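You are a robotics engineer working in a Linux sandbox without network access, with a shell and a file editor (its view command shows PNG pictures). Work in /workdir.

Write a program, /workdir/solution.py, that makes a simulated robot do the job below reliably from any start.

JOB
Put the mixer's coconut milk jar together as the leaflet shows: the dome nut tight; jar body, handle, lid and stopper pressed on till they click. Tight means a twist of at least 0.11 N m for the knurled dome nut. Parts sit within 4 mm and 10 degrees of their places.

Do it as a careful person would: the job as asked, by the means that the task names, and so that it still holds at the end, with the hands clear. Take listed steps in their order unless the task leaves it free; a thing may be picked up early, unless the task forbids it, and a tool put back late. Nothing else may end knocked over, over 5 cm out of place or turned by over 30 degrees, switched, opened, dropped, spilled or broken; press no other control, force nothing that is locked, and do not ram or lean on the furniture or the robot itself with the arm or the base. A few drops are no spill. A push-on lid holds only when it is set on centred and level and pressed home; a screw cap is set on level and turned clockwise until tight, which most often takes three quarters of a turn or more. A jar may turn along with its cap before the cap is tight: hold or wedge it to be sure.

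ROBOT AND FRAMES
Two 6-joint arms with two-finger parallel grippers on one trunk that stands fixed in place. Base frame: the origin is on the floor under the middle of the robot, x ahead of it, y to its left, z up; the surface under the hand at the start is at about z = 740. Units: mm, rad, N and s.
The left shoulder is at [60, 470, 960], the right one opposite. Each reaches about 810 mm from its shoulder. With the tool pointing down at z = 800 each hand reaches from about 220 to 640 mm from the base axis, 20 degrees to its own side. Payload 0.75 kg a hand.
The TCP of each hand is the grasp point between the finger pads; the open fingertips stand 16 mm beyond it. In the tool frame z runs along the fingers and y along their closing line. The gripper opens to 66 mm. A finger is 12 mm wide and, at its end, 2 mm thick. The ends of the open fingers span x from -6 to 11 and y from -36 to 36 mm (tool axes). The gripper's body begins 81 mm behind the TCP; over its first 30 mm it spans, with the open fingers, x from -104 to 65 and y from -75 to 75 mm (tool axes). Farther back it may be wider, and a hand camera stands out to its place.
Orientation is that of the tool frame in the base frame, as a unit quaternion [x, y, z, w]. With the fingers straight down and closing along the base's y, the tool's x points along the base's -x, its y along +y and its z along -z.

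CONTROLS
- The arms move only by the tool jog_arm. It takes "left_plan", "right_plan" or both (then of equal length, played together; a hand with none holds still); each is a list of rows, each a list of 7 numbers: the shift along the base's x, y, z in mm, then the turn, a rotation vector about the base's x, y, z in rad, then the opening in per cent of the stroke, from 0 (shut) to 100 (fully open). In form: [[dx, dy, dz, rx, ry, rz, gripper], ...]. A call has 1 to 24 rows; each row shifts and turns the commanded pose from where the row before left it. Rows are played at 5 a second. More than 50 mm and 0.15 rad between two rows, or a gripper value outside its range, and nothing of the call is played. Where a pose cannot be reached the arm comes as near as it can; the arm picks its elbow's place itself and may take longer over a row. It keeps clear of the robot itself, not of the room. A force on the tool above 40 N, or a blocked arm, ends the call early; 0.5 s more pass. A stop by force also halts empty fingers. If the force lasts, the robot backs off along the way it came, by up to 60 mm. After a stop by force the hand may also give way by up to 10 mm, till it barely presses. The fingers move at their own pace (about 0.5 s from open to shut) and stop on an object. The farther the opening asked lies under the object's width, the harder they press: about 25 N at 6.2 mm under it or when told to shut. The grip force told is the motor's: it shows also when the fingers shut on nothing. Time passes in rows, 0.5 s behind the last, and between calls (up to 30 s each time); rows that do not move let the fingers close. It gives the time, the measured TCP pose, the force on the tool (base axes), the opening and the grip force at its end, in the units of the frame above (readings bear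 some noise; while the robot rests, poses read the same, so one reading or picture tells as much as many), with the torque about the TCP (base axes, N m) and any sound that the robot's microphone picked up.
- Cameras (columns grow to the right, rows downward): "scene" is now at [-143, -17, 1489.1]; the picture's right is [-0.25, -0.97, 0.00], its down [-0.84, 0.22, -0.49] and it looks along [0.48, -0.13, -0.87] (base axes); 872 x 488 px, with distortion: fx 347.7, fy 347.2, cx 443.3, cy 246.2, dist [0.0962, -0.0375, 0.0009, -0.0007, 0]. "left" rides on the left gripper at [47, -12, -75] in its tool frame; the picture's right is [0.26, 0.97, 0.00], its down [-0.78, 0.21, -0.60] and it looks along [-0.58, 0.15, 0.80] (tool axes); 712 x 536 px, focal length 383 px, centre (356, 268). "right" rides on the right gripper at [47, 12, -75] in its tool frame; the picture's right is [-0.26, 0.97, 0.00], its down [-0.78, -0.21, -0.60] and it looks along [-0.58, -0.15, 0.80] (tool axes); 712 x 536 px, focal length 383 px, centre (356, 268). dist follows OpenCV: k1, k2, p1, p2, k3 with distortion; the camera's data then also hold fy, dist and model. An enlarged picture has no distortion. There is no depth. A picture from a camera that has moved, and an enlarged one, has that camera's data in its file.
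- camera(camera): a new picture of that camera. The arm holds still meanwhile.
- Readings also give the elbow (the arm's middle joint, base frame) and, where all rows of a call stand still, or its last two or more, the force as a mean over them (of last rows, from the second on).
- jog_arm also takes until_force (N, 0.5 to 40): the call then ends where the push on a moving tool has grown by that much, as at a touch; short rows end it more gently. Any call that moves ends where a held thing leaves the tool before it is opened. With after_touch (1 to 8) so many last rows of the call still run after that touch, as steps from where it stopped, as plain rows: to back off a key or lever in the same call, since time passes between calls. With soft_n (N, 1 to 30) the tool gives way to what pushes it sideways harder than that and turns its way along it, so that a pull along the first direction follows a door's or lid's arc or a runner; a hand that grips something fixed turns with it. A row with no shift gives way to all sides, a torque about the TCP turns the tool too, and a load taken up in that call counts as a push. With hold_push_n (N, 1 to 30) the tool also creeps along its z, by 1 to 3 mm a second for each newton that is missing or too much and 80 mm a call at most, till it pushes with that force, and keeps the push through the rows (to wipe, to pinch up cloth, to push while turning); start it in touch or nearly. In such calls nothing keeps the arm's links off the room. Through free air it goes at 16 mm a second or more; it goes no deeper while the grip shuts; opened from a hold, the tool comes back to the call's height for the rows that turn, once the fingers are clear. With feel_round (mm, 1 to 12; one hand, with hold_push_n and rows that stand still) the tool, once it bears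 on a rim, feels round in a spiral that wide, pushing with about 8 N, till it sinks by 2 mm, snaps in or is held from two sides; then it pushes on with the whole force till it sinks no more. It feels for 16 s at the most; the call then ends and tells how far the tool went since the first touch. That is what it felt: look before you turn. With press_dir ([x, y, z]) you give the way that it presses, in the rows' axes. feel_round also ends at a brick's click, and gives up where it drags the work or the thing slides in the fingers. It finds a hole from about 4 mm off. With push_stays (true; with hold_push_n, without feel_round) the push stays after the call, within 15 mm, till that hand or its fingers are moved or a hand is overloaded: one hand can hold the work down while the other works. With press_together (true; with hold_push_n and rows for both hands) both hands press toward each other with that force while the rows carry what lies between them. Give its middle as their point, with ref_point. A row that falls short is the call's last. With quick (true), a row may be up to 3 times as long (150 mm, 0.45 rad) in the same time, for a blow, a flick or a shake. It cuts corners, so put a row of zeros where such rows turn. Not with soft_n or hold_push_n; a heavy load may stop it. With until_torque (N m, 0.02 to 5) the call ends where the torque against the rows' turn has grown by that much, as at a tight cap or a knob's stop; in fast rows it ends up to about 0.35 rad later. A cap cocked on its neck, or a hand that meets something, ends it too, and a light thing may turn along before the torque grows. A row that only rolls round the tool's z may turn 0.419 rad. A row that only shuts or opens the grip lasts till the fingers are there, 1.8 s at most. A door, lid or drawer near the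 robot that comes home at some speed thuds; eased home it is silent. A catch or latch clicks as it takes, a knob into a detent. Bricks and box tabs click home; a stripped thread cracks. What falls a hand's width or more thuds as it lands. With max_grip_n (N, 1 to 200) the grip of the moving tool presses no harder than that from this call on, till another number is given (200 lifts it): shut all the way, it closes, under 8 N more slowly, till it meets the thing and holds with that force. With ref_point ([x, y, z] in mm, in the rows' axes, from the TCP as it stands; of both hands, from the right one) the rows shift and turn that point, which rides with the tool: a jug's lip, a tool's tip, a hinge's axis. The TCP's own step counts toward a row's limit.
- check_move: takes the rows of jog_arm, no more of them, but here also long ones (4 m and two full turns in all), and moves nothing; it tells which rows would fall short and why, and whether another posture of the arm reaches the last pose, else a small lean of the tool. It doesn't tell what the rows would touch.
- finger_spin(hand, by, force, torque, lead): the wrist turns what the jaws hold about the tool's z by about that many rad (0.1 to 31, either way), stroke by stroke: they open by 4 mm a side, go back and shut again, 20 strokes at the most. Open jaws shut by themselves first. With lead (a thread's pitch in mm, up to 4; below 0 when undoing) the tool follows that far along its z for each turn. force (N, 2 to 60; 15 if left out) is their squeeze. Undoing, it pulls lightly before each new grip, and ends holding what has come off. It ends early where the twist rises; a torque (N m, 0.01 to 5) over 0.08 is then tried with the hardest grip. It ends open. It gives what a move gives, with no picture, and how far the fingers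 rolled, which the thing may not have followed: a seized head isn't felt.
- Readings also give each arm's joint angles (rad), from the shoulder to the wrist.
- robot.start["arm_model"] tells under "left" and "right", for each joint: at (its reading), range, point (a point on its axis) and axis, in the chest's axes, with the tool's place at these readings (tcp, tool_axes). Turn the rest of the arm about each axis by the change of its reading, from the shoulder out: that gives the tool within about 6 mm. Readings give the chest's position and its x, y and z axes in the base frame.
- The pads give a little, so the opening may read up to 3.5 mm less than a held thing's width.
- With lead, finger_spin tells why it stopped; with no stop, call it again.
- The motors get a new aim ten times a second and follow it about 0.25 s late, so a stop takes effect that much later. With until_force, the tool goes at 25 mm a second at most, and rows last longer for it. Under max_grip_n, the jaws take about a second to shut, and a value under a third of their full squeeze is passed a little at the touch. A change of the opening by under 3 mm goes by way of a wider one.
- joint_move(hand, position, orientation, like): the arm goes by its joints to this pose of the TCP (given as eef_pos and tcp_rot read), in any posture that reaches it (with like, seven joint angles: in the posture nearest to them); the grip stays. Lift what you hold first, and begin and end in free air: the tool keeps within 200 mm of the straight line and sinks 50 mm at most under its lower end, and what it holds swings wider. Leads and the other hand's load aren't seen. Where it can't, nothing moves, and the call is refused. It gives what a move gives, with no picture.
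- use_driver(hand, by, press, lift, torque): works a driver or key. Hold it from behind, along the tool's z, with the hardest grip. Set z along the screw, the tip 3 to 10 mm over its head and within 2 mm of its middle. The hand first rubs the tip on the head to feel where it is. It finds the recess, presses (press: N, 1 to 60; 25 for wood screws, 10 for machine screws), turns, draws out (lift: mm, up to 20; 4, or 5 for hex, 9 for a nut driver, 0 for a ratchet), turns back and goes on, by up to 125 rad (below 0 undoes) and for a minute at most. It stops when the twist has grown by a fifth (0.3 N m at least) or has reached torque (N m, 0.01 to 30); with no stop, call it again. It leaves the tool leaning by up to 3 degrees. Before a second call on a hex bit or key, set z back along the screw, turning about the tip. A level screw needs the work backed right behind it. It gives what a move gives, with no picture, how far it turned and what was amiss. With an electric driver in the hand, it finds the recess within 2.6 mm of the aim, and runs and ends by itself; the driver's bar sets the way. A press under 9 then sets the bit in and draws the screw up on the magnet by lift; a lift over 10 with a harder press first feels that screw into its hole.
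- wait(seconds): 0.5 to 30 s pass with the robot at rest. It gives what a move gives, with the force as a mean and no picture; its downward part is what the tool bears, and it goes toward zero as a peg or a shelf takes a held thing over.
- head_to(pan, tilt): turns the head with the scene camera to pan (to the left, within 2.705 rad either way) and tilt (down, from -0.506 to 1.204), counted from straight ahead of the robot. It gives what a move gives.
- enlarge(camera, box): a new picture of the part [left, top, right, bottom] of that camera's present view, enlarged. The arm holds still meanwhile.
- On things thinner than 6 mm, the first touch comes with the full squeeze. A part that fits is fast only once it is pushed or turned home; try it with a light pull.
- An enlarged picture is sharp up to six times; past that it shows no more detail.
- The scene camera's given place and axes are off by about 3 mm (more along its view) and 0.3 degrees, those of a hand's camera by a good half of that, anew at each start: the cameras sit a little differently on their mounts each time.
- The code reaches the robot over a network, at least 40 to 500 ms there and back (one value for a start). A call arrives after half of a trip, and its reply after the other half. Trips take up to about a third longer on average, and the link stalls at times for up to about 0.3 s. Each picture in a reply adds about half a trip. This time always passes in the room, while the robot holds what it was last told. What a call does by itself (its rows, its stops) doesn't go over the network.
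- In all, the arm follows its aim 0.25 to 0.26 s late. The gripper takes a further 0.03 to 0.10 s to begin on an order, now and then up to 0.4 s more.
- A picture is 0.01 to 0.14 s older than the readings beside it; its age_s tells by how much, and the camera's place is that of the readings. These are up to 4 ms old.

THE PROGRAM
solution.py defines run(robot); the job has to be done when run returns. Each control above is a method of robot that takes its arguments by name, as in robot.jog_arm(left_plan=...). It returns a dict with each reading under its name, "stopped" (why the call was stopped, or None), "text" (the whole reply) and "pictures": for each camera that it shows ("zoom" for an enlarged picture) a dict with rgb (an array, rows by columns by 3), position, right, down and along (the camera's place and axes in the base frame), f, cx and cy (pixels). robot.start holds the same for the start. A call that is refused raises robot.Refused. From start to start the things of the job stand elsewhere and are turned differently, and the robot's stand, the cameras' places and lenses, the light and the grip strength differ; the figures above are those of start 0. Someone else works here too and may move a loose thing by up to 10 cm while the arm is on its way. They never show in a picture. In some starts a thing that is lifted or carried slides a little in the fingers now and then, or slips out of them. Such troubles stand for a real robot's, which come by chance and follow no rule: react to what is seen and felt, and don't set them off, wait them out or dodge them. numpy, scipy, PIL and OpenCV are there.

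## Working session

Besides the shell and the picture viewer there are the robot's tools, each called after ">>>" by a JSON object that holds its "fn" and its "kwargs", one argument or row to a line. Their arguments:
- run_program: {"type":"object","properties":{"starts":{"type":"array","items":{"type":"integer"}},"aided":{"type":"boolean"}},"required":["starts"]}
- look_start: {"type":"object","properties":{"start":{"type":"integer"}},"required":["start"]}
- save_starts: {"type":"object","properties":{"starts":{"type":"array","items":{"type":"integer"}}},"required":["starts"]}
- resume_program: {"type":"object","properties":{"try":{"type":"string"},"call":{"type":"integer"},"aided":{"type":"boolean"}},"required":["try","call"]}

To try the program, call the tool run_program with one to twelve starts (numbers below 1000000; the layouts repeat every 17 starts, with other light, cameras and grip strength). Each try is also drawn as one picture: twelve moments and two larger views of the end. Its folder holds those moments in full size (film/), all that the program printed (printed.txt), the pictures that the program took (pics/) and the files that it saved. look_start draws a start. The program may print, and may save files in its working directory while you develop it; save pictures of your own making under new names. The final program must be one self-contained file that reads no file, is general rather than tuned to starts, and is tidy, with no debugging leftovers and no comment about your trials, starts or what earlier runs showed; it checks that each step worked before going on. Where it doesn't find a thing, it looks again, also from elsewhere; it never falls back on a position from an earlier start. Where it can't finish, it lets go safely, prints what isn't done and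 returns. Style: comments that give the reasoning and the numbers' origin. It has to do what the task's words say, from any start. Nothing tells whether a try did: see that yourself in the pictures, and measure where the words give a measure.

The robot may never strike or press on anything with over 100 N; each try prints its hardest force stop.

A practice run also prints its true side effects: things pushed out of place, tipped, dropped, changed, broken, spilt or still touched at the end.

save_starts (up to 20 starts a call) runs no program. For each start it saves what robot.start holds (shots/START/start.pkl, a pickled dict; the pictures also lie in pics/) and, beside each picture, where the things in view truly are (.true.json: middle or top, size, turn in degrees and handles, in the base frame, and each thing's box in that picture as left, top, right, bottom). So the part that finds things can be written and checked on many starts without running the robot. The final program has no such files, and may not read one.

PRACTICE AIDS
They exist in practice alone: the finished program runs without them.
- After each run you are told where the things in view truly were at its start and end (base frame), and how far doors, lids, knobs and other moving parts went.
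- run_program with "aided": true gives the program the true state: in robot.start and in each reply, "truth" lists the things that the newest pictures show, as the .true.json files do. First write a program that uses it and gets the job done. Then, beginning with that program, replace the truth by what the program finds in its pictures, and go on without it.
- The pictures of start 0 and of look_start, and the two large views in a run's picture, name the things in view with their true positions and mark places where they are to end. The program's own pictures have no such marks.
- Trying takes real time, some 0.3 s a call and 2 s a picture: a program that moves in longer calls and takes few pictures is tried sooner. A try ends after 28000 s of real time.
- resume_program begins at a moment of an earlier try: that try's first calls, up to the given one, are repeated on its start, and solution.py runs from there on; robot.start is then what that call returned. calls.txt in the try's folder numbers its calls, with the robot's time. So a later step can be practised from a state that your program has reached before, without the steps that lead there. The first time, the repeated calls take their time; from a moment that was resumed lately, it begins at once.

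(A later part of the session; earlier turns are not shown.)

```bash
cd /workdir/dev; cat s60_plan.py
```

```text
# ---------------------------------------------------------------------------
# Planning: which hand takes a part how, where there is room, and by which way.
# ---------------------------------------------------------------------------
def shell(xs, ys, zs, spacing=10.0):
    """Points on the faces of a box."""
    lines = [np.linspace(low, high, int((high - low) / spacing) + 2) for low, high in (xs, ys, zs)]
    grid = np.stack(np.meshgrid(*lines), axis=-1).reshape(-1, 3)
    return grid[np.any((grid == grid.min(axis=0)) | (grid == grid.max(axis=0)), axis=1)]


def finger_points():
    """Points round one shut finger, from its sections (z, least x, greatest x, thickness)."""
    sections = np.array([(-81, -28, 31, 29), (-52, -28, 31, 29), (-42, -23, 22, 28), (-20, -15, 17, 19), (16.7, -2, 9, 1)])
    rings = []
    for z in (16.7, 13, 9, 5, 0, -6, -13, -20, -28, -36, -44, -52, -61, -71):
        low, high, thickness = (np.interp(z, sections[:, 0], sections[:, k]) for k in (1, 2, 3))
        ring_ = shell((low, high), (0.07 * max(-z, 0), thickness), (z - 99, z + 99), 5.0 if z > -10 else 9.0)
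        rings.append(np.unique(ring_[np.abs(ring_[:, 2] - z) < 98][:, :2], axis=0) @ np.eye(2, 3) + EZ * z)
    return np.vstack(rings)


HAND_POINTS = np.vstack([shell(*spans, spacing) for spans, spacing in zip(HAND_BOXES, (10, 14, 14, 10, 18))])
FINGER_POINTS = finger_points()
HEAD = np.array([-143.0, 0.0, 1490.0])
TOOL_DOWN = np.diag([-1.0, 1.0, -1.0])


def hand_shape(opening):
    """Points on the hand, and the room that each needs: the farther from the fingertips, the less sure its place."""
    finger_ = FINGER_POINTS + EY * opening / 2
    points = np.vstack([finger_, finger_ * [1, -1, 1], HAND_POINTS])
    return points, np.minimum(0.5 + 0.07 * (PAD[2] - points[:, 2]), 9.0)


class Room:
    """Some of the scene's things, as obstacles."""
    AMPLE = 30.0

    def __init__(self, scene, without=()):
        self.scene = scene
        clouds = [part.cloud()[part.materials != WOOD] for part in scene.known() if part not in without]
        self.points = np.vstack(clouds + [np.zeros((1, 3))])
        self.tree = cKDTree(self.points)

    def distance(self, points):
        return np.minimum(self.tree.query(points, distance_upper_bound=self.AMPLE)[0], self.AMPLE)

    def clearance(self, tool, shape):
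        """The room to spare between the obstacles and a shape that rides with the tool, and under it."""
        points, margins = apply(tool, shape[0]), shape[1]
        return np.min(self.distance(points) - margins), np.min(points[:, 2] - self.scene.ground(points) - margins)

    def rise_to_clear(self, cloud):
        """How far something must go straight up to be above all that stands in it or within 12 mm of it."""
        def cells(points):
            return tuple(np.clip((points[:, :2] + [0, 900]) // 4, 0, 449).astype(int).T)

        heights = np.full((450, 450), TABLE_Z, np.float32)
        np.maximum.at(heights, cells(self.points), self.points[:, 2])
        return float(np.max(cv2.dilate(heights, np.ones((7, 7)))[cells(cloud)] - cloud[:, 2]))


class Grips:
    """All the ways to take one part: tool poses in its frame, each with the width held and a cost."""

    def __init__(self, name):
        # fitting_costs is what a grip costs besides, if the part is to be fitted with it.
        self.poses, self.widths, self.openings, self.fitting_costs = [], [], [], []
        round_ = np.arange(0, 360, 15) * DEG
        if name in ("bush", "spacer", "nut", "lid", "stopper"):
            height, width, bite = {"bush": (4.5, 25, 4), "spacer": (4.5, 18.7, 4), "nut": (8, 24.6, 5.5),
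                                   "lid": (22, 37.6, 7), "stopper": (24, 19.6, 5.5)}[name]
            for angle in round_:
                # The nut is turned by rolling the tool, so it belongs on the tool's axis.
                self._add(EZ * height, heading(angle), width, bite, ahead=0.5 if name == "nut" else PAD[0])
            for sign in (1, -1) if name == "stopper" else ():
                # A stopper that lies has its knob under its flange.
                self._add(EZ * 12.5, sign * EY, 38, 6, fitting_cost=np.inf)
        elif "beater" in name:
            four = name.startswith("four")
            for angle in (45, 135, 225, 315) if four else (90, 270):
                self._add(EZ * 4.5, heading(angle * DEG), 25 if four else 18.5, 4, leans=20 if four else 40)
        elif name == "handle":
            # Only a grip right over the peg guides it well enough. One on its side is taken across its bar, or along its peg.
            for sign in (1, -1):
                self._add((9, 0, 79), sign * EY, 19.6, 5)
                self._add((43.3, 0, 50), sign * EY, 21.2, 7, fitting_cost=np.inf)
                self._add((6, 0, 70.2), sign * EZ, 31.5, 5, fitting_cost=np.inf)
                for height in (30, 46):
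                    self._add((43.3, 0, height), sign * EX, 15.5, 6, fitting_cost=np.inf)
        else:
            # Rings too wide for the gripper are pinched by their wall.
            radius, height, width, bite, flare = {"foot": (51, 39.5, 7.5, 6.5, 0), "gasket": (42.7, 5.5, 7, 2.5, 0),
                                                  "sleeve": (35.6, 90, 3.2, 8, 0), "body": (57, 96, 3, 9, 0.131)}[name]
            for angle in round_:
                for sign in (1, -1):
                    self._add(radius * heading(angle) + EZ * height, sign * unit(heading(angle) - flare * EZ), width, bite, leans=50)
        self.poses, self.widths, self.fitting_costs = np.array(self.poses), np.array(self.widths), np.array(self.fitting_costs)
        # What the hand's camera cannot see of a part, it cannot steer.
        points = Part(name).points[::20]
        seen = np.array([apply(inv(grip @ MOUNTS["right"]), points) for grip in self.poses])
        self.costs = 8 * np.mean(seen[..., 1] < -0.68 * seen[..., 2], axis=1)
        if name == "nut":
            self.fitting_costs[self.poses[:, 2, 2] > -0.999] = np.inf
        elif name == "handle":
            # From straight above its tilt does not show.
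            eyes_x = (self.poses @ MOUNTS["right"])[:, 0, 3]
            self.fitting_costs += 4.0 * (np.abs(eyes_x - 22) < 45)

    def _add(self, contact, closing, width, bite, leans=170, ahead=PAD[0], fitting_cost=0.0):
        """Grips that close along one line through the contact, with the fingertips bite mm beyond it."""
        down = unit(closing * closing[2] - EZ) if abs(closing[2]) < 1 else EX
        upright = np.c_[np.cross(closing, down), closing, down]
        for R in turns(closing, np.arange(-leans, leans + 1, 10) * DEG) @ upright:
            self.poses.append(pose(contact - R @ [ahead, 0, PAD[2] - bite], R))
            self.widths.append(width)
            self.openings.append(width + 18)
            self.fitting_costs.append(fitting_cost)


GRIPS = {name: Grips(name) for name in SHAPES if name not in FURNITURE}


class Move:
    """A plan to take a part from one pose to another with one grip. It ends at a goal (final), in the air or on the table."""

    def __init__(self, arm, part, index, start, goal, lift, drop, final, in_air):
        self.arm, self.part, self.index, self.start, self.goal = arm, part, index, start, goal
        self.lift, self.drop, self.final, self.in_air = lift, drop, final, in_air
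        grips = GRIPS[part.name]
        self.grip, self.width, self.opening = grips.poses[index], grips.widths[index], grips.openings[index]
        self.release = self.width + 10


class Planner:
    """Finds the cheapest chain of moves that brings a part to one of some goal poses.

    Where no grip suits both ends, because the part lies on its side or only the
    other arm reaches it, the chain leads over rests on the table or from hand to hand.
    """
    MOVE_COST = 7.0

    def __init__(self, scene, arms, part):
        self.scene, self.arms, self.part, self.grips = scene, arms, part, GRIPS[part.name]
        group = scene.group(part)
        self.room = Room(scene, without=group)
        self.own = np.vstack([apply(inv(part.world()) @ p.world(), p.points) for p in group])
        self.own_tree = cKDTree(self.own)
        self.shapes = {opening: hand_shape(opening) for opening in {*self.grips.widths, *self.grips.openings}}
        self.fouled, self.checked = {}, {}

    def rise(self, T):
        """How far above a pose the part is free to move sideways."""
        return max(self.room.rise_to_clear(apply(T, self.own)), 12) + 14

    def posture_costs(self, poses, rise, lean_scale):
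        """For poses that differ by turn and place only: the cost of each arm and grip, obstacles aside."""
        costs = np.full((len(poses), len(self.arms), len(self.grips.poses)), np.inf, np.float32)
        tools = poses[0] @ self.grips.poses
        lean = np.arccos(np.clip(-tools[:, 2, 2], -1, 1))
        points, margins = self.shapes[max(self.shapes)]
        lowest = (tools[:, 2, :3] @ points.T - margins).min(axis=1) + tools[:, 2, 3]
        ground = min(apply(poses[0], self.own)[:, 2].min(), self.scene.ground(poses[0, :3, 3]))
        usable = np.flatnonzero((lean < 95 * DEG) & (lowest > ground - 2))
        tools = poses[:, None] @ self.grips.poses[usable]
        above = tools + rise * np.outer(np.eye(4)[2], np.eye(4)[3])
        for k, arm in enumerate(self.arms):
            costs[:, k, usable] = (np.maximum(awkwardness(inverse(arm.side, tools)), 0.7 * awkwardness(inverse(arm.side, above)))
                                   + (lean[usable] / lean_scale) ** 2 + self.grips.costs[usable])
        return costs

    def crowding(self, T, index):
        """What it costs that things are near a hand which comes down to this grip; inf if it would touch."""
        grip, width = self.grips.poses[index], self.grips.widths[index]
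        points, margins = shape = self.shapes[self.grips.openings[index]]
        if index not in self.fouled:
            self.fouled[index] = np.min(self.own_tree.query(apply(grip, points), distance_upper_bound=10)[0] - 0.5 * margins) < 1
        tool = T @ grip
        key = ((tool[:3] * [20, 20, 20, 1] + 0.01).round().astype(int).tobytes(), width)
        if key not in self.checked and not self.fouled[index]:
            spare, over_ground = self.room.clearance(tool, shape)
            # The open hand comes and goes along its fingers; the shut one lifts and lowers the part.
            for other, on_way in ((backed(tool, 14), shape), (backed(tool, 30), shape), (shifted(tool, EZ * 22), self.shapes[width])):
                spare = min(spare, self.room.clearance(other, on_way)[0]) if spare > 0 else spare
            self.checked[key] = np.inf if spare <= 0 or over_ground < -0.3 else (max(8 - spare, 0) / 4) ** 2
        return np.inf if self.fouled[index] else self.checked[key]

    def rests(self):
        """For each way up that the part can be set down: its poses at some roomy sites, turned every way."""
        families = []
        for up in SET_DOWN.get(self.part.name, [EZ]):
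            R = turn_between(up, EZ)
            middle, cloud = R @ self.part.middle, self.own @ R.T
            lying, chosen = pose([-middle[0], -middle[1], -cloud[:, 2].min()], R), []
            sites, spare = free_sites(self.scene, np.linalg.norm((cloud - middle)[:, :2], axis=1).max(), self.scene.group(self.part))
            far = np.max([np.linalg.norm((sites - shoulder(side))[:, :2], axis=1) for side in (1, -1)], axis=0)
            # First some sites that both arms reach, then those with the most room.
            for costs, count in ((0.5 * far - np.minimum(spare, 35), 8), (0.1 * far - np.minimum(spare, 60), 20)):
                for site in sites[np.argsort(costs)]:
                    if len(chosen) < count and all(norm(site - other) > 45 for other in chosen):
                        chosen.append(site)
            if chosen:
                families.append(np.array([pose(site, yaw) @ lying for site in chosen for yaw in turns(EZ, np.arange(12) * 30 * DEG)]))
        return families

    def starts(self):
        """The part's pose. A round one may be taken to lie any way about its axis: one with its y level, or any if it stands."""
        T = self.part.world()
        if self.part.period or self.part.rides_with is not None:
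            return [T]
        spins = np.arange(12) * 30 * DEG if T[2, 2] < -0.9 else [0]
        return [T @ pose(R=rot(EZ * (np.arctan2(T[2, 1], T[2, 0]) + spin))) for spin in spins]

    def handovers(self):
        """The handle alone has room for two hands: poses in the air, and for each the grips' costs and the arm that gives.

        One hand holds its bar from the side and the other takes its top from
        above. Both lean in by 45 degrees, which keeps them 30 mm apart or more.
        """
        along, on_bar = self.grips.poses[:, 2, 2], np.isin(self.grips.widths, (15.5, 21.2))
        giving, taking = on_bar & (along > -0.2) & (along < 0.6), np.isfinite(self.grips.fitting_costs) & (along < -0.9)
        for k, arm in enumerate(self.arms if self.part.name == "handle" else []):
            for R in rot(-EX * arm.side * 45 * DEG) @ turns(EZ, np.arange(4) * 90 * DEG):
                T = pose([380, 0, 970] - R @ self.part.middle, R)
                costs = self.posture_costs(T[None], 30, 45 * DEG)[0]
                costs[k, ~giving] = costs[1 - k, ~taking] = np.inf
                yield T, np.where(costs < 4, costs, np.inf), k

    def plan(self, goals, goal_costs=0.0, fitting=True):
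        """The Moves of the cheapest chain, and its cost. fitting is false where the goals are on the table."""
        starts = self.starts()
        poses, first = np.array(starts + list(goals)), len(starts)
        ends = len(poses)
        costs = np.concatenate([self.posture_costs(T[None], self.rise(T), 26 * DEG) for T in starts]
                               + [self.posture_costs(poses[first:], self.rise(poses[first]), (20 if fitting else 26) * DEG)])
        costs[first:] += self.grips.fitting_costs if fitting else 0
        costs[costs > 25] = np.inf
        values, givers = np.r_[np.full(first, np.inf), np.ones(ends - first) * goal_costs], {}
        for node, index in zip(*np.nonzero(np.isfinite(costs).any(axis=1))):
            costs[node, :, index] += self.crowding(poses[node], index)
        for k, arm in enumerate(self.arms):
            if arm.hold is not None and arm.hold.part is self.part:
                costs[0] = np.inf
                costs[0, k, arm.hold.index] = 0
        chain, cost = self._cheapest(costs, values, first, givers)
        if cost > 2 * self.MOVE_COST + np.min(values):
            for T, in_air, giver in self.handovers():
                givers[len(poses)] = giver
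                poses, costs = np.concatenate([poses, [T]]), np.concatenate([costs, [in_air]])
            for family in self.rests():
                poses, costs = np.concatenate([poses, family]), np.concatenate([costs, self.posture_costs(family, 30, 26 * DEG)])
            values, done = np.r_[values, np.full(len(poses) - ends, np.inf)], set()
            # Obstacles at the rests are costly to check, so that is done only for the chain that is ahead.
            while True:
                chain, cost = self._cheapest(costs, values, first, givers)
                unchecked = {(node, index) for a, _, index, b in chain for node in (a, b) if node >= ends} - done
                if not unchecked:
                    break
                for node, index in unchecked:
                    crowding = self.crowding(poses[node], index)
                    costs[slice(None) if self.fouled[index] else node, :, index] += crowding
                done |= unchecked
        if not chain:
            raise Setback("no hand has a way to bring the %s to its place" % self.part.name)
        return [Move(self.arms[k], self.part, index, poses[a], poses[b], self.rise(poses[a]), self.rise(poses[b]), b < ends, b in givers)
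                for a, k, index, b in chain], cost

    def _cheapest(self, costs, values, starts, givers):
        """Work back from the goals, a move at a time; gives (from, arm, grip, to) for each move from one of the first poses."""
        rounds, best = [], ([], np.inf)
        for _ in range(5):
            if best[1] < (len(rounds) + 1) * self.MOVE_COST:
                break
            landing = costs + values[:, None, None].astype(np.float32)
            for node, k in givers.items():
                landing[node, 1 - k] = np.inf
            taking = costs + landing.min(axis=0)
            for node, k in givers.items():
                taking[node, k] = np.inf
            rounds.append((taking.reshape(len(costs), -1).argmin(axis=1), landing.argmin(axis=0)))
            values = taking.min(axis=(1, 2)) + self.MOVE_COST
            node = values[:starts].argmin()
            if values[node] < best[1]:
                chain, cost = [], values[node]
                for holds, targets in rounds[::-1]:
                    k, index = divmod(holds[node], costs.shape[2])
                    chain.append((node, k, index, targets[k, index]))
                    node = targets[k, index]
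                best = (chain, cost)
        return best


def plan_route(scene, arm, goal):
    """Joint angles, row by row, to a goal posture: as low as leaves the hand and its load 20 mm of room."""
    load = scene.group(arm.hold.part) if arm.hold else []
    room, (points, margins) = Room(scene, without=load), hand_shape(arm.width)
    for part in load:
        cloud = apply(inv(arm.tool), part.cloud()[::len(part.points) // 400 + 1])
        points, margins = np.vstack([points, cloud]), np.r_[margins, np.full(len(cloud), 2.0)]

    def spare(q):
        return min(room.clearance(forward(arm.side, q + arm.error[:6]), (points, margins)))

    ends = [arm.q, goal]
    heights, spares = [forward(arm.side, q)[2, 3] for q in ends], [spare(q) for q in ends]
    best = (-np.inf, None)
    for level in min(heights) + np.array([0, 20, 45, 75, 110, 150, 200, 260]):
        corners = [ends[0]] + [raised(arm.side, q, level - z) for q, z in zip(ends, heights)] + [ends[1]]
        legs = [arm.swing(a, b) for a, b in zip(corners, corners[1:])]
        path = np.array([arm.q] + [q for leg in legs for q in leg])
        fine = np.array([a + (b - a) * share for a, b in zip(path, path[1:]) for share in (0.33, 0.67, 1)])
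        # Near its ends a way cannot have more room than they have.
        places = np.array([forward(arm.side, q)[:3, 3] for q in fine])
        needed = np.min([np.full(len(fine), 20.0)] + [
            s - 4 + 0.15 * np.linalg.norm(places - forward(arm.side, q)[:3, 3], axis=1) for q, s in zip(ends, spares)], axis=0)
        worst = min(spare(q) - need for q, need in zip(fine, needed))
        if worst > best[0] + 1:
            best = (worst, path[1:])
        if worst >= 0:
            break
    if best[0] < -14:
        raise Setback("there is no free way for the %s arm" % arm.name)
    return best[1]


def free_sites(scene, radius, without, spacing=15.0):
    """Places on the table or a board where a disc would lie flat, with each one's distance to the nearest thing."""
    grid = np.stack(np.meshgrid(np.arange(scene.edge + radius + 20, 620, spacing), np.arange(-480, 330, spacing), 0.0), axis=-1).reshape(-1, 3)
    rim = grid[:, None] + (radius + 8) * turns(EZ, np.arange(24) * 15 * DEG)[:, :, 0]
    grid[:, 2] = scene.ground(grid)
    flat = np.all(scene.ground(rim) == grid[:, 2:], axis=1)
    spare = cKDTree(Room(scene, without).points[:, :2]).query(grid[:, :2])[0] - radius
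    keep = flat & (spare > 10)
    return grid[keep], spare[keep]


def best_posture(scene, arms, tools_for, costs, opening, spare):
    """Of the tool poses that tools_for gives for each arm, the cheapest with room to spare; as (arm, joint angles)."""
    room, shape, options = Room(scene), hand_shape(opening), []
    for arm in arms:
        tools = tools_for(arm)
        qs = inverse(arm.side, tools)
        sums = costs + awkwardness(qs) + 0.1 * np.abs(qs - arm.q).sum(axis=1) + 2 * (1 + tools[:, 2, 2])
        options += [option for option in zip(sums, [arm] * len(qs), qs, tools) if np.isfinite(option[0])]
    for _, arm, q, tool in sorted(options, key=lambda option: option[0]):
        if min(room.clearance(tool, shape)) > spare:
            return arm, q
    raise Setback("no free hand can get there")


def viewpoint(scene, arms, target, distance, without=()):
    """An arm and a posture from which its camera sees a point, and from another side than the head does."""
    sights = (turns(EZ, np.arange(12) * 30 * DEG)[:, None] @ turns(EY, np.array([15, 30, 45]) * DEG) @ -EZ).reshape(-1, 3)
    room, cameras, costs = Room(scene, without), [], []
    for sight in sights:
        hidden = np.mean(room.distance(target - np.outer(np.arange(30, distance, 10), sight)) < 15)
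        for roll in turns(EZ, np.arange(12) * 30 * DEG):
            # The target is put 8 degrees above the picture's middle, clear of the fingers.
            cameras.append(pose(target - distance * sight, turn_between(EZ, sight) @ roll @ rot(-EX * 8 * DEG)))
            costs.append(20 * hidden + 2 * max(sight @ unit(target - HEAD), 0.6))
    return best_posture(scene, arms, lambda arm: np.array(cameras) @ inv(arm.mount), np.array(costs), STROKE, 20)


def upright_over(scene, arms, point, opening):
    """An arm and a posture with the fingertips at a point and level. The more a hand leans, the less surely it pushes straight down."""
    leans = np.tile(np.arange(-30, 31, 10), 24)
    Rs = turns(EZ, np.repeat(np.arange(24) * 15 * DEG, 7)) @ turns(EY, leans * DEG) @ TOOL_DOWN
    tools = np.array([pose(point - R @ PAD, R) for R in Rs])
    return best_posture(scene, arms, lambda arm: tools, (leans / 8) ** 2, opening, 8)
```

```bash
cd /workdir/dev; cat s50_arm.py s55_link.py
```

```text
# ---------------------------------------------------------------------------
# An arm: where its hand truly is, and how to get it somewhere despite friction.
# ---------------------------------------------------------------------------
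STROKE = 66.0
# The middle of the fingertips, in the tool frame.
PAD = np.array([3.0, 0.0, 16.7])
# Each joint is a spring (N mm/rad) between its command and its link. Gravity
# pulls it past the command, by so many rad for each mm of the hand's lever, and
# it only starts once the command leads by its lost motion, which grows with
# that lever, too. All were fitted to moves between random postures.
STIFFNESS = np.array([43, 265, 227, 10.4, 37, 10.4]) * 1e3
SAG = np.array([0, 40, 28, 90, 70, 0]) * 1e-6
LOST_MOTION, LOST_MOTION_PER_MM = np.array([4, 2, 9, 2.5, 2, 5.5]) * 1e-3, np.array([0, 25, 0, 0, 0, 0]) * 1e-6
# The hand camera's nominal place and axes in the tool frame, from the robot's description.
MOUNTS = {name: pose((47.2, 12.5 * s, -75), Rotation.from_matrix(
    [[-0.2563 * s, -0.7758, -0.5765], [0.9666, -0.206 * s, -0.1526 * s], [0, -0.5964, 0.8027]]).as_matrix())
    for name, s in SIDE.items()}


class Arm:
    # The reading's error has a lasting part, as if each joint were misread, and
    # a passing part that belongs to one posture. Pictures tell about both.
    LASTING = np.diag(np.array([0.015, 0.015, 0.015, 0.045, 0.045, 0.045]) ** 2)
    PASSING = spread(2.0, 0.6)

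    def __init__(self, link, name):
        self.link, self.name, self.side = link, name, SIDE[name]
        self.camera, self.mount = Thing(name + " camera", []), MOUNTS[name]
        self.fingers = [Thing("finger", FINGERS[side], rides_with=self.camera) for side in (1, -1)]
        self.housing = Thing("hand", [box(FINGER, *spans) for spans in HAND_BOXES], inv(self.mount), self.camera)
        self.error = np.zeros(12)
        self.error_spread = block_diag(self.LASTING, self.PASSING)
        self.command, self.bias = None, np.zeros(6)
        # hold is the Move under way while the hand holds a part.
        self.opening, self.hold, self.q = STROKE, None, None

    def take_readings(self, reply):
        q = np.array(reply[self.name + "_joint angles"])[[0, 1, 3, 4, 5, 6]]
        # The position is told more finely than the joint angles are.
        q[:3] += np.linalg.lstsq(jacobian(self.side, q)[:3, :3],
                                 reply[self.name + "_eef_pos"] - forward(self.side, q)[:3, 3], rcond=0.02)[0]
        if self.q is not None:
            kept = np.exp(-np.abs(q - self.q).sum() / 3)
            fade = np.diag(np.r_[np.ones(6), np.full(6, kept)])
            self.error = fade @ self.error
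            self.error_spread = fade @ self.error_spread @ fade + block_diag(np.zeros((6, 6)), (1 - kept ** 2) * self.PASSING)
        self.q, self.width = q, reply[self.name + "_grip_width"]
        self.force, self.torque = np.array(reply[self.name + "_contact_force"]), np.array(reply[self.name + "_wrist_torque"])
        self.update()

    def update(self):
        self.tool = moved(forward(self.side, self.q + self.error[:6]), self.error[6:])
        self.camera.pose = self.tool @ self.mount
        for side, finger_ in zip((1, -1), self.fingers):
            finger_.pose = inv(self.mount) @ pose(EY * side * self.width / 2)

    def solids(self):
        return self.fingers + [self.housing]

    def calibrate(self, data):
        """The camera sits a little off its nominal place: the open finger blades in a picture tell by how much."""
        camera = Thing("mount", [], self.mount)
        blades = [Thing("blade", FINGERS[side][:1], pose(EY * side * self.width / 2)) for side in (1, -1)]
        fit([Picture(data, camera)], blades, blades, {camera: (self.mount, spread(1.5, 0.12))}, (20, 12, 7, 4, 3))
        self.mount = camera.pose
        self.update()

    def camera_prior(self):
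        H = self._sensitivity()
        return self.camera.pose, H @ self.error_spread @ H.T + spread(0.2, 0.1)

    def _sensitivity(self):
        return lever(self.tool[:3, :3] @ self.mount[:3, 3]) @ np.c_[jacobian(self.side, self.q), np.eye(6)]

    def learn(self, prior, covariance):
        """Take over the camera pose that a fit from this prior has left, as a Kalman filter would."""
        gain = self.error_spread @ self._sensitivity().T @ np.linalg.inv(prior[1])
        seen = self.camera.pose
        self.error = self.error + gain @ step_between(prior[0], seen)
        self.error_spread = self.error_spread - gain @ (prior[1] - covariance) @ gain.T
        self.error[6:] = step_between(forward(self.side, self.q + self.error[:6]), seen @ inv(self.mount))
        self.update()

    def joints_for(self, tool):
        q = inverse(self.side, moved(tool, -self.error[6:])) - self.error[:6]
        if not np.all((q > JOINT_LOW) & (q < JOINT_HIGH)):
            raise Setback("the %s arm cannot reach that far" % self.name)
        return q

    def command_for(self, q, way=0.0, push=(0, 0, 0)):
        """The pose to command so that the joints stand at q, on the verge of turning this way, and push so."""
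        T, axes, points = chain(self.side, q)
        levers = np.sum(np.cross(T[:3, 3] - 110 * T[:3, 2] - points, -EZ) * axes, axis=1)
        strain = np.sum(np.cross(apply(T, PAD) - points, push) * axes, axis=1) / STIFFNESS
        lead = np.clip(way + strain / 0.002, -1, 1) * (LOST_MOTION + LOST_MOTION_PER_MM * np.abs(levers))
        return forward(self.side, q - SAG * levers + self.bias + lead + strain)

    def anchor(self):
        """Rows only shift the commanded pose, which cannot be read. A joint move sets it to a known one."""
        self.bias = np.zeros(6)
        command = self.command_for(self.q)
        self.link.call("joint_move", hand=self.name, position=command[:3, 3].tolist(), like=np.insert(self.q, 2, 0).tolist(),
                       orientation=Rotation.from_matrix(command[:3, :3]).as_quat().tolist())
        self.command = command

    def play(self, commands):
        """Lead the commanded pose through these, a row for each or more where the robot's limits ask for it."""
        rows, before = [], self.command
        for command in commands:
            step = step_between(before, command)
            rolling = norm(command[:3, 2] - before[:3, 2]) + norm(step[:3]) < 1e-6
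            count = int(max(norm(step[:3]) / 49, norm(step[3:]) / (0.41 if rolling else 0.148))) + 1
            rows += [step / count] * count
            before = command
        for first in range(0, len(rows), 24):
            plan = [row.tolist() + [100 * self.opening / STROKE] for row in rows[first:first + 24]]
            reply = self.link.call("jog_arm", **{self.name + "_plan": plan})
            if reply["stopped"] or "out of reach" in reply["text"]:
                self.anchor()
                raise Setback("the %s arm was stopped: %s" % (self.name, reply["stopped"] or "out of reach"))
        self.command = before

    def follow(self, path, free=True, push=(0, 0, 0)):
        """Go through these joint angles. Joints that have nowhere to go are held amid their lost motion.

        Half of what a move through free air misses by is made up in the next.
        """
        q, way, commands = self.q, np.zeros(6), []
        for goal in path:
            q, way = goal, np.clip(way + (goal - q) / 0.002, -1, 1)
            commands.append(self.command_for(goal, way, push))
        self.play(commands)
        if free:
            self.bias += 0.5 * np.clip(q - self.q, -0.015, 0.015) * (np.abs(way) > 0.7)

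    def line(self, goal, pace=40.0, free=True):
        """Go straight to a pose, by at most pace mm a row."""
        step = step_between(self.tool, goal)
        count = int(max(norm(step[:3]) / pace, norm(step[3:]) / 0.12)) + 1
        self.follow([self.joints_for(moved(self.tool, step * (k + 1) / count)) for k in range(count)], free)

    def nudge(self, point, shift, roll):
        """Move a point that rides with the tool sideways by a millimetre or two, and roll the tool.

        The wrist joints alone do it: they have hardly any lost motion.
        """
        J = jacobian(self.side, self.q + self.error[:6], point)
        step = np.linalg.solve(np.vstack([J[:2, 3:], self.tool[:3, 2] @ J[3:, 3:]]), np.r_[shift[:2], roll])
        self.follow([self.q + np.r_[0, 0, 0, step]])

    def press(self, way, start, force):
        """Bear on what the hand touches, from one force to another by 2 N a row."""
        forces = np.linspace(start, force, int(abs(force - start) / 2) + 2)[1:]
        self.play([self.command_for(self.q, push=way * f) for f in forces])

    def roll(self, *stations, force=0.0):
        """Turn the last joint alone through these angles, while bearing down; tells the twist against it at the end."""
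        stations = (self.q[5], *stations)
        angles = [angle for a, b in zip(stations, stations[1:]) for angle in np.linspace(a, b, int(abs(b - a) / 0.4) + 2)]
        # Over rows that stand still the reading is a mean.
        self.follow([np.r_[self.q[:5], angle] for angle in angles + angles[-1:] * 3], free=False, push=-EZ * force)
        return -self.torque @ self.tool[:3, 2]

    def grip(self, opening):
        self.opening = opening
        self.play([self.command_for(self.q)])

    def swing(self, start, end):
        """Joint angles from start to end, one set for each row. All joints turn evenly, so none meets a limit."""
        along = [forward(self.side, start + (end - start) * share) for share in np.linspace(0, 1, 9)]
        steps = np.array([step_between(a, b) for a, b in zip(along, along[1:])])
        count = int(8 * max(np.linalg.norm(steps[:, :3], axis=1).max() / 42, np.linalg.norm(steps[:, 3:], axis=1).max() / 0.135)) + 1
        if np.abs(end - start).max() < 1e-6:
            return []
        # The first and last rows are half as long, to start and stop gently.
        return [start + (end - start) * min((k + 0.5) / count, 1) for k in range(count + 1)]


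class Link:
    """The robot: passes calls on, keeps both arms' readings fresh and fetches pictures."""

    def __init__(self, robot):
        self.robot = robot
        self.arms = [Arm(self, name) for name in SIDE]
        for arm in self.arms:
            arm.take_readings(robot.start)
            arm.calibrate(robot.start["pictures"][arm.name])
        self.lenses = {arm.name: self._lens(robot.start["pictures"][arm.name]) for arm in self.arms}
        self.head = Thing("scene camera", [])
        # +1 for each catch that was heard to take, -1 for each that came loose.
        self.catches = []
        for arm in self.arms:
            arm.anchor()

    @staticmethod
    def _lens(data):
        return {"f": data["f"], "centre": np.array([data["cx"], data["cy"]]), "dist": data.get("dist", (0, 0)),
                "size": np.array(data["rgb"].shape[1::-1])}

    def call(self, control, **arguments):
        try:
            reply = getattr(self.robot, control)(**arguments)
        except self.robot.Refused as refusal:
            raise Setback("the robot refused a call: %s" % refusal)
        heard = str(reply.get("heard"))
        self.catches += [1] * (heard.count("snap") + heard.count("click")) + [-1] * heard.count("pop")
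        if "left_eef_pos" in reply:
            for arm in self.arms:
                arm.take_readings(reply)
        return reply

    def turn_head(self, pan, tilt):
        self.call("head_to", pan=pan, tilt=tilt)
        data = self.call("camera", camera="scene")["pictures"]["scene"]
        self.lenses["scene"], self.head.pose = self._lens(data), camera_pose(data)

    def _pixels(self, name, camera, points):
        lens, X = self.lenses[name], apply(inv(camera.pose), points)
        flat = X[:, :2] / np.maximum(X[:, 2:], 10)
        r2 = np.minimum(np.sum(flat ** 2, axis=1, keepdims=True), 1.5)
        pixels = lens["f"] * flat * (1 + lens["dist"][0] * r2 + lens["dist"][1] * r2 ** 2) + lens["centre"]
        return np.clip(pixels, 0, lens["size"])

    def _enlarged(self, name, middle, zoom):
        size = self.lenses[name]["size"]
        half = size / (2 * np.clip(zoom, 1, 6))
        middle = np.clip(middle, half, size - half)
        corners = [int(round(v)) for v in np.r_[middle - half, middle + half]]
        return self.call("enlarge", camera=name, box=corners)["pictures"]["zoom"]

    def picture(self, arm):
        return Picture(self.call("camera", camera=arm.name)["pictures"][arm.name], arm.camera)

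    def close_up(self, arm, points):
        """An enlarged picture that just shows the points: from an arm's camera, or else from the head."""
        name, camera = ("scene", self.head) if arm is None else (arm.name, arm.camera)
        pixels = self._pixels(name, camera, points)
        low, high = pixels.min(axis=0), pixels.max(axis=0)
        return Picture(self._enlarged(name, (low + high) / 2, (self.lenses[name]["size"] / (high - low + 1)).min()), camera)

    def mosaic(self, points, grid):
        """One large picture of the points from the head, pieced together from a grid of enlarged ones."""
        pixels = self._pixels("scene", self.head, points)
        low, cell = pixels.min(axis=0), np.ptp(pixels, axis=0) / grid
        zoom = (self.lenses["scene"]["size"] / (1.08 * cell)).min()
        tiles = [self._enlarged("scene", low + cell * (np.array(index) + 0.5), zoom) for index in np.ndindex(*grid)]
        return Picture(stitched(tiles), self.head)


def stitched(tiles):
    """Enlarged pictures share one viewpoint and have no distortion, so they differ by scale and shift only."""
    f = min(tile["f"] for tile in tiles)
    corners = [(np.array([(0, 0), tile["rgb"].shape[1::-1]]) - [tile["cx"], tile["cy"]]) * f / tile["f"] for tile in tiles]
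    centre = -np.min(corners, axis=(0, 1))
    width, height = (np.max(corners, axis=(0, 1)) + centre).astype(int)
    rgb = np.zeros((height, width, 3), np.uint8)
    for tile, (corner, _) in zip(tiles, corners):
        scale = f / tile["f"]
        warp = np.c_[np.eye(2) * scale, corner + centre + 0.5 * (scale - 1)]
        layer = cv2.warpAffine(tile["rgb"], warp, (width, height), flags=cv2.INTER_CUBIC, borderMode=cv2.BORDER_REPLICATE)
        covered = cv2.warpAffine(np.ones(tile["rgb"].shape[:2], np.uint8), warp, (width, height), flags=cv2.INTER_NEAREST)
        rgb[covered > 0] = layer[covered > 0]
    return {"rgb": rgb, "f": f, "cx": centre[0], "cy": centre[1]}
```

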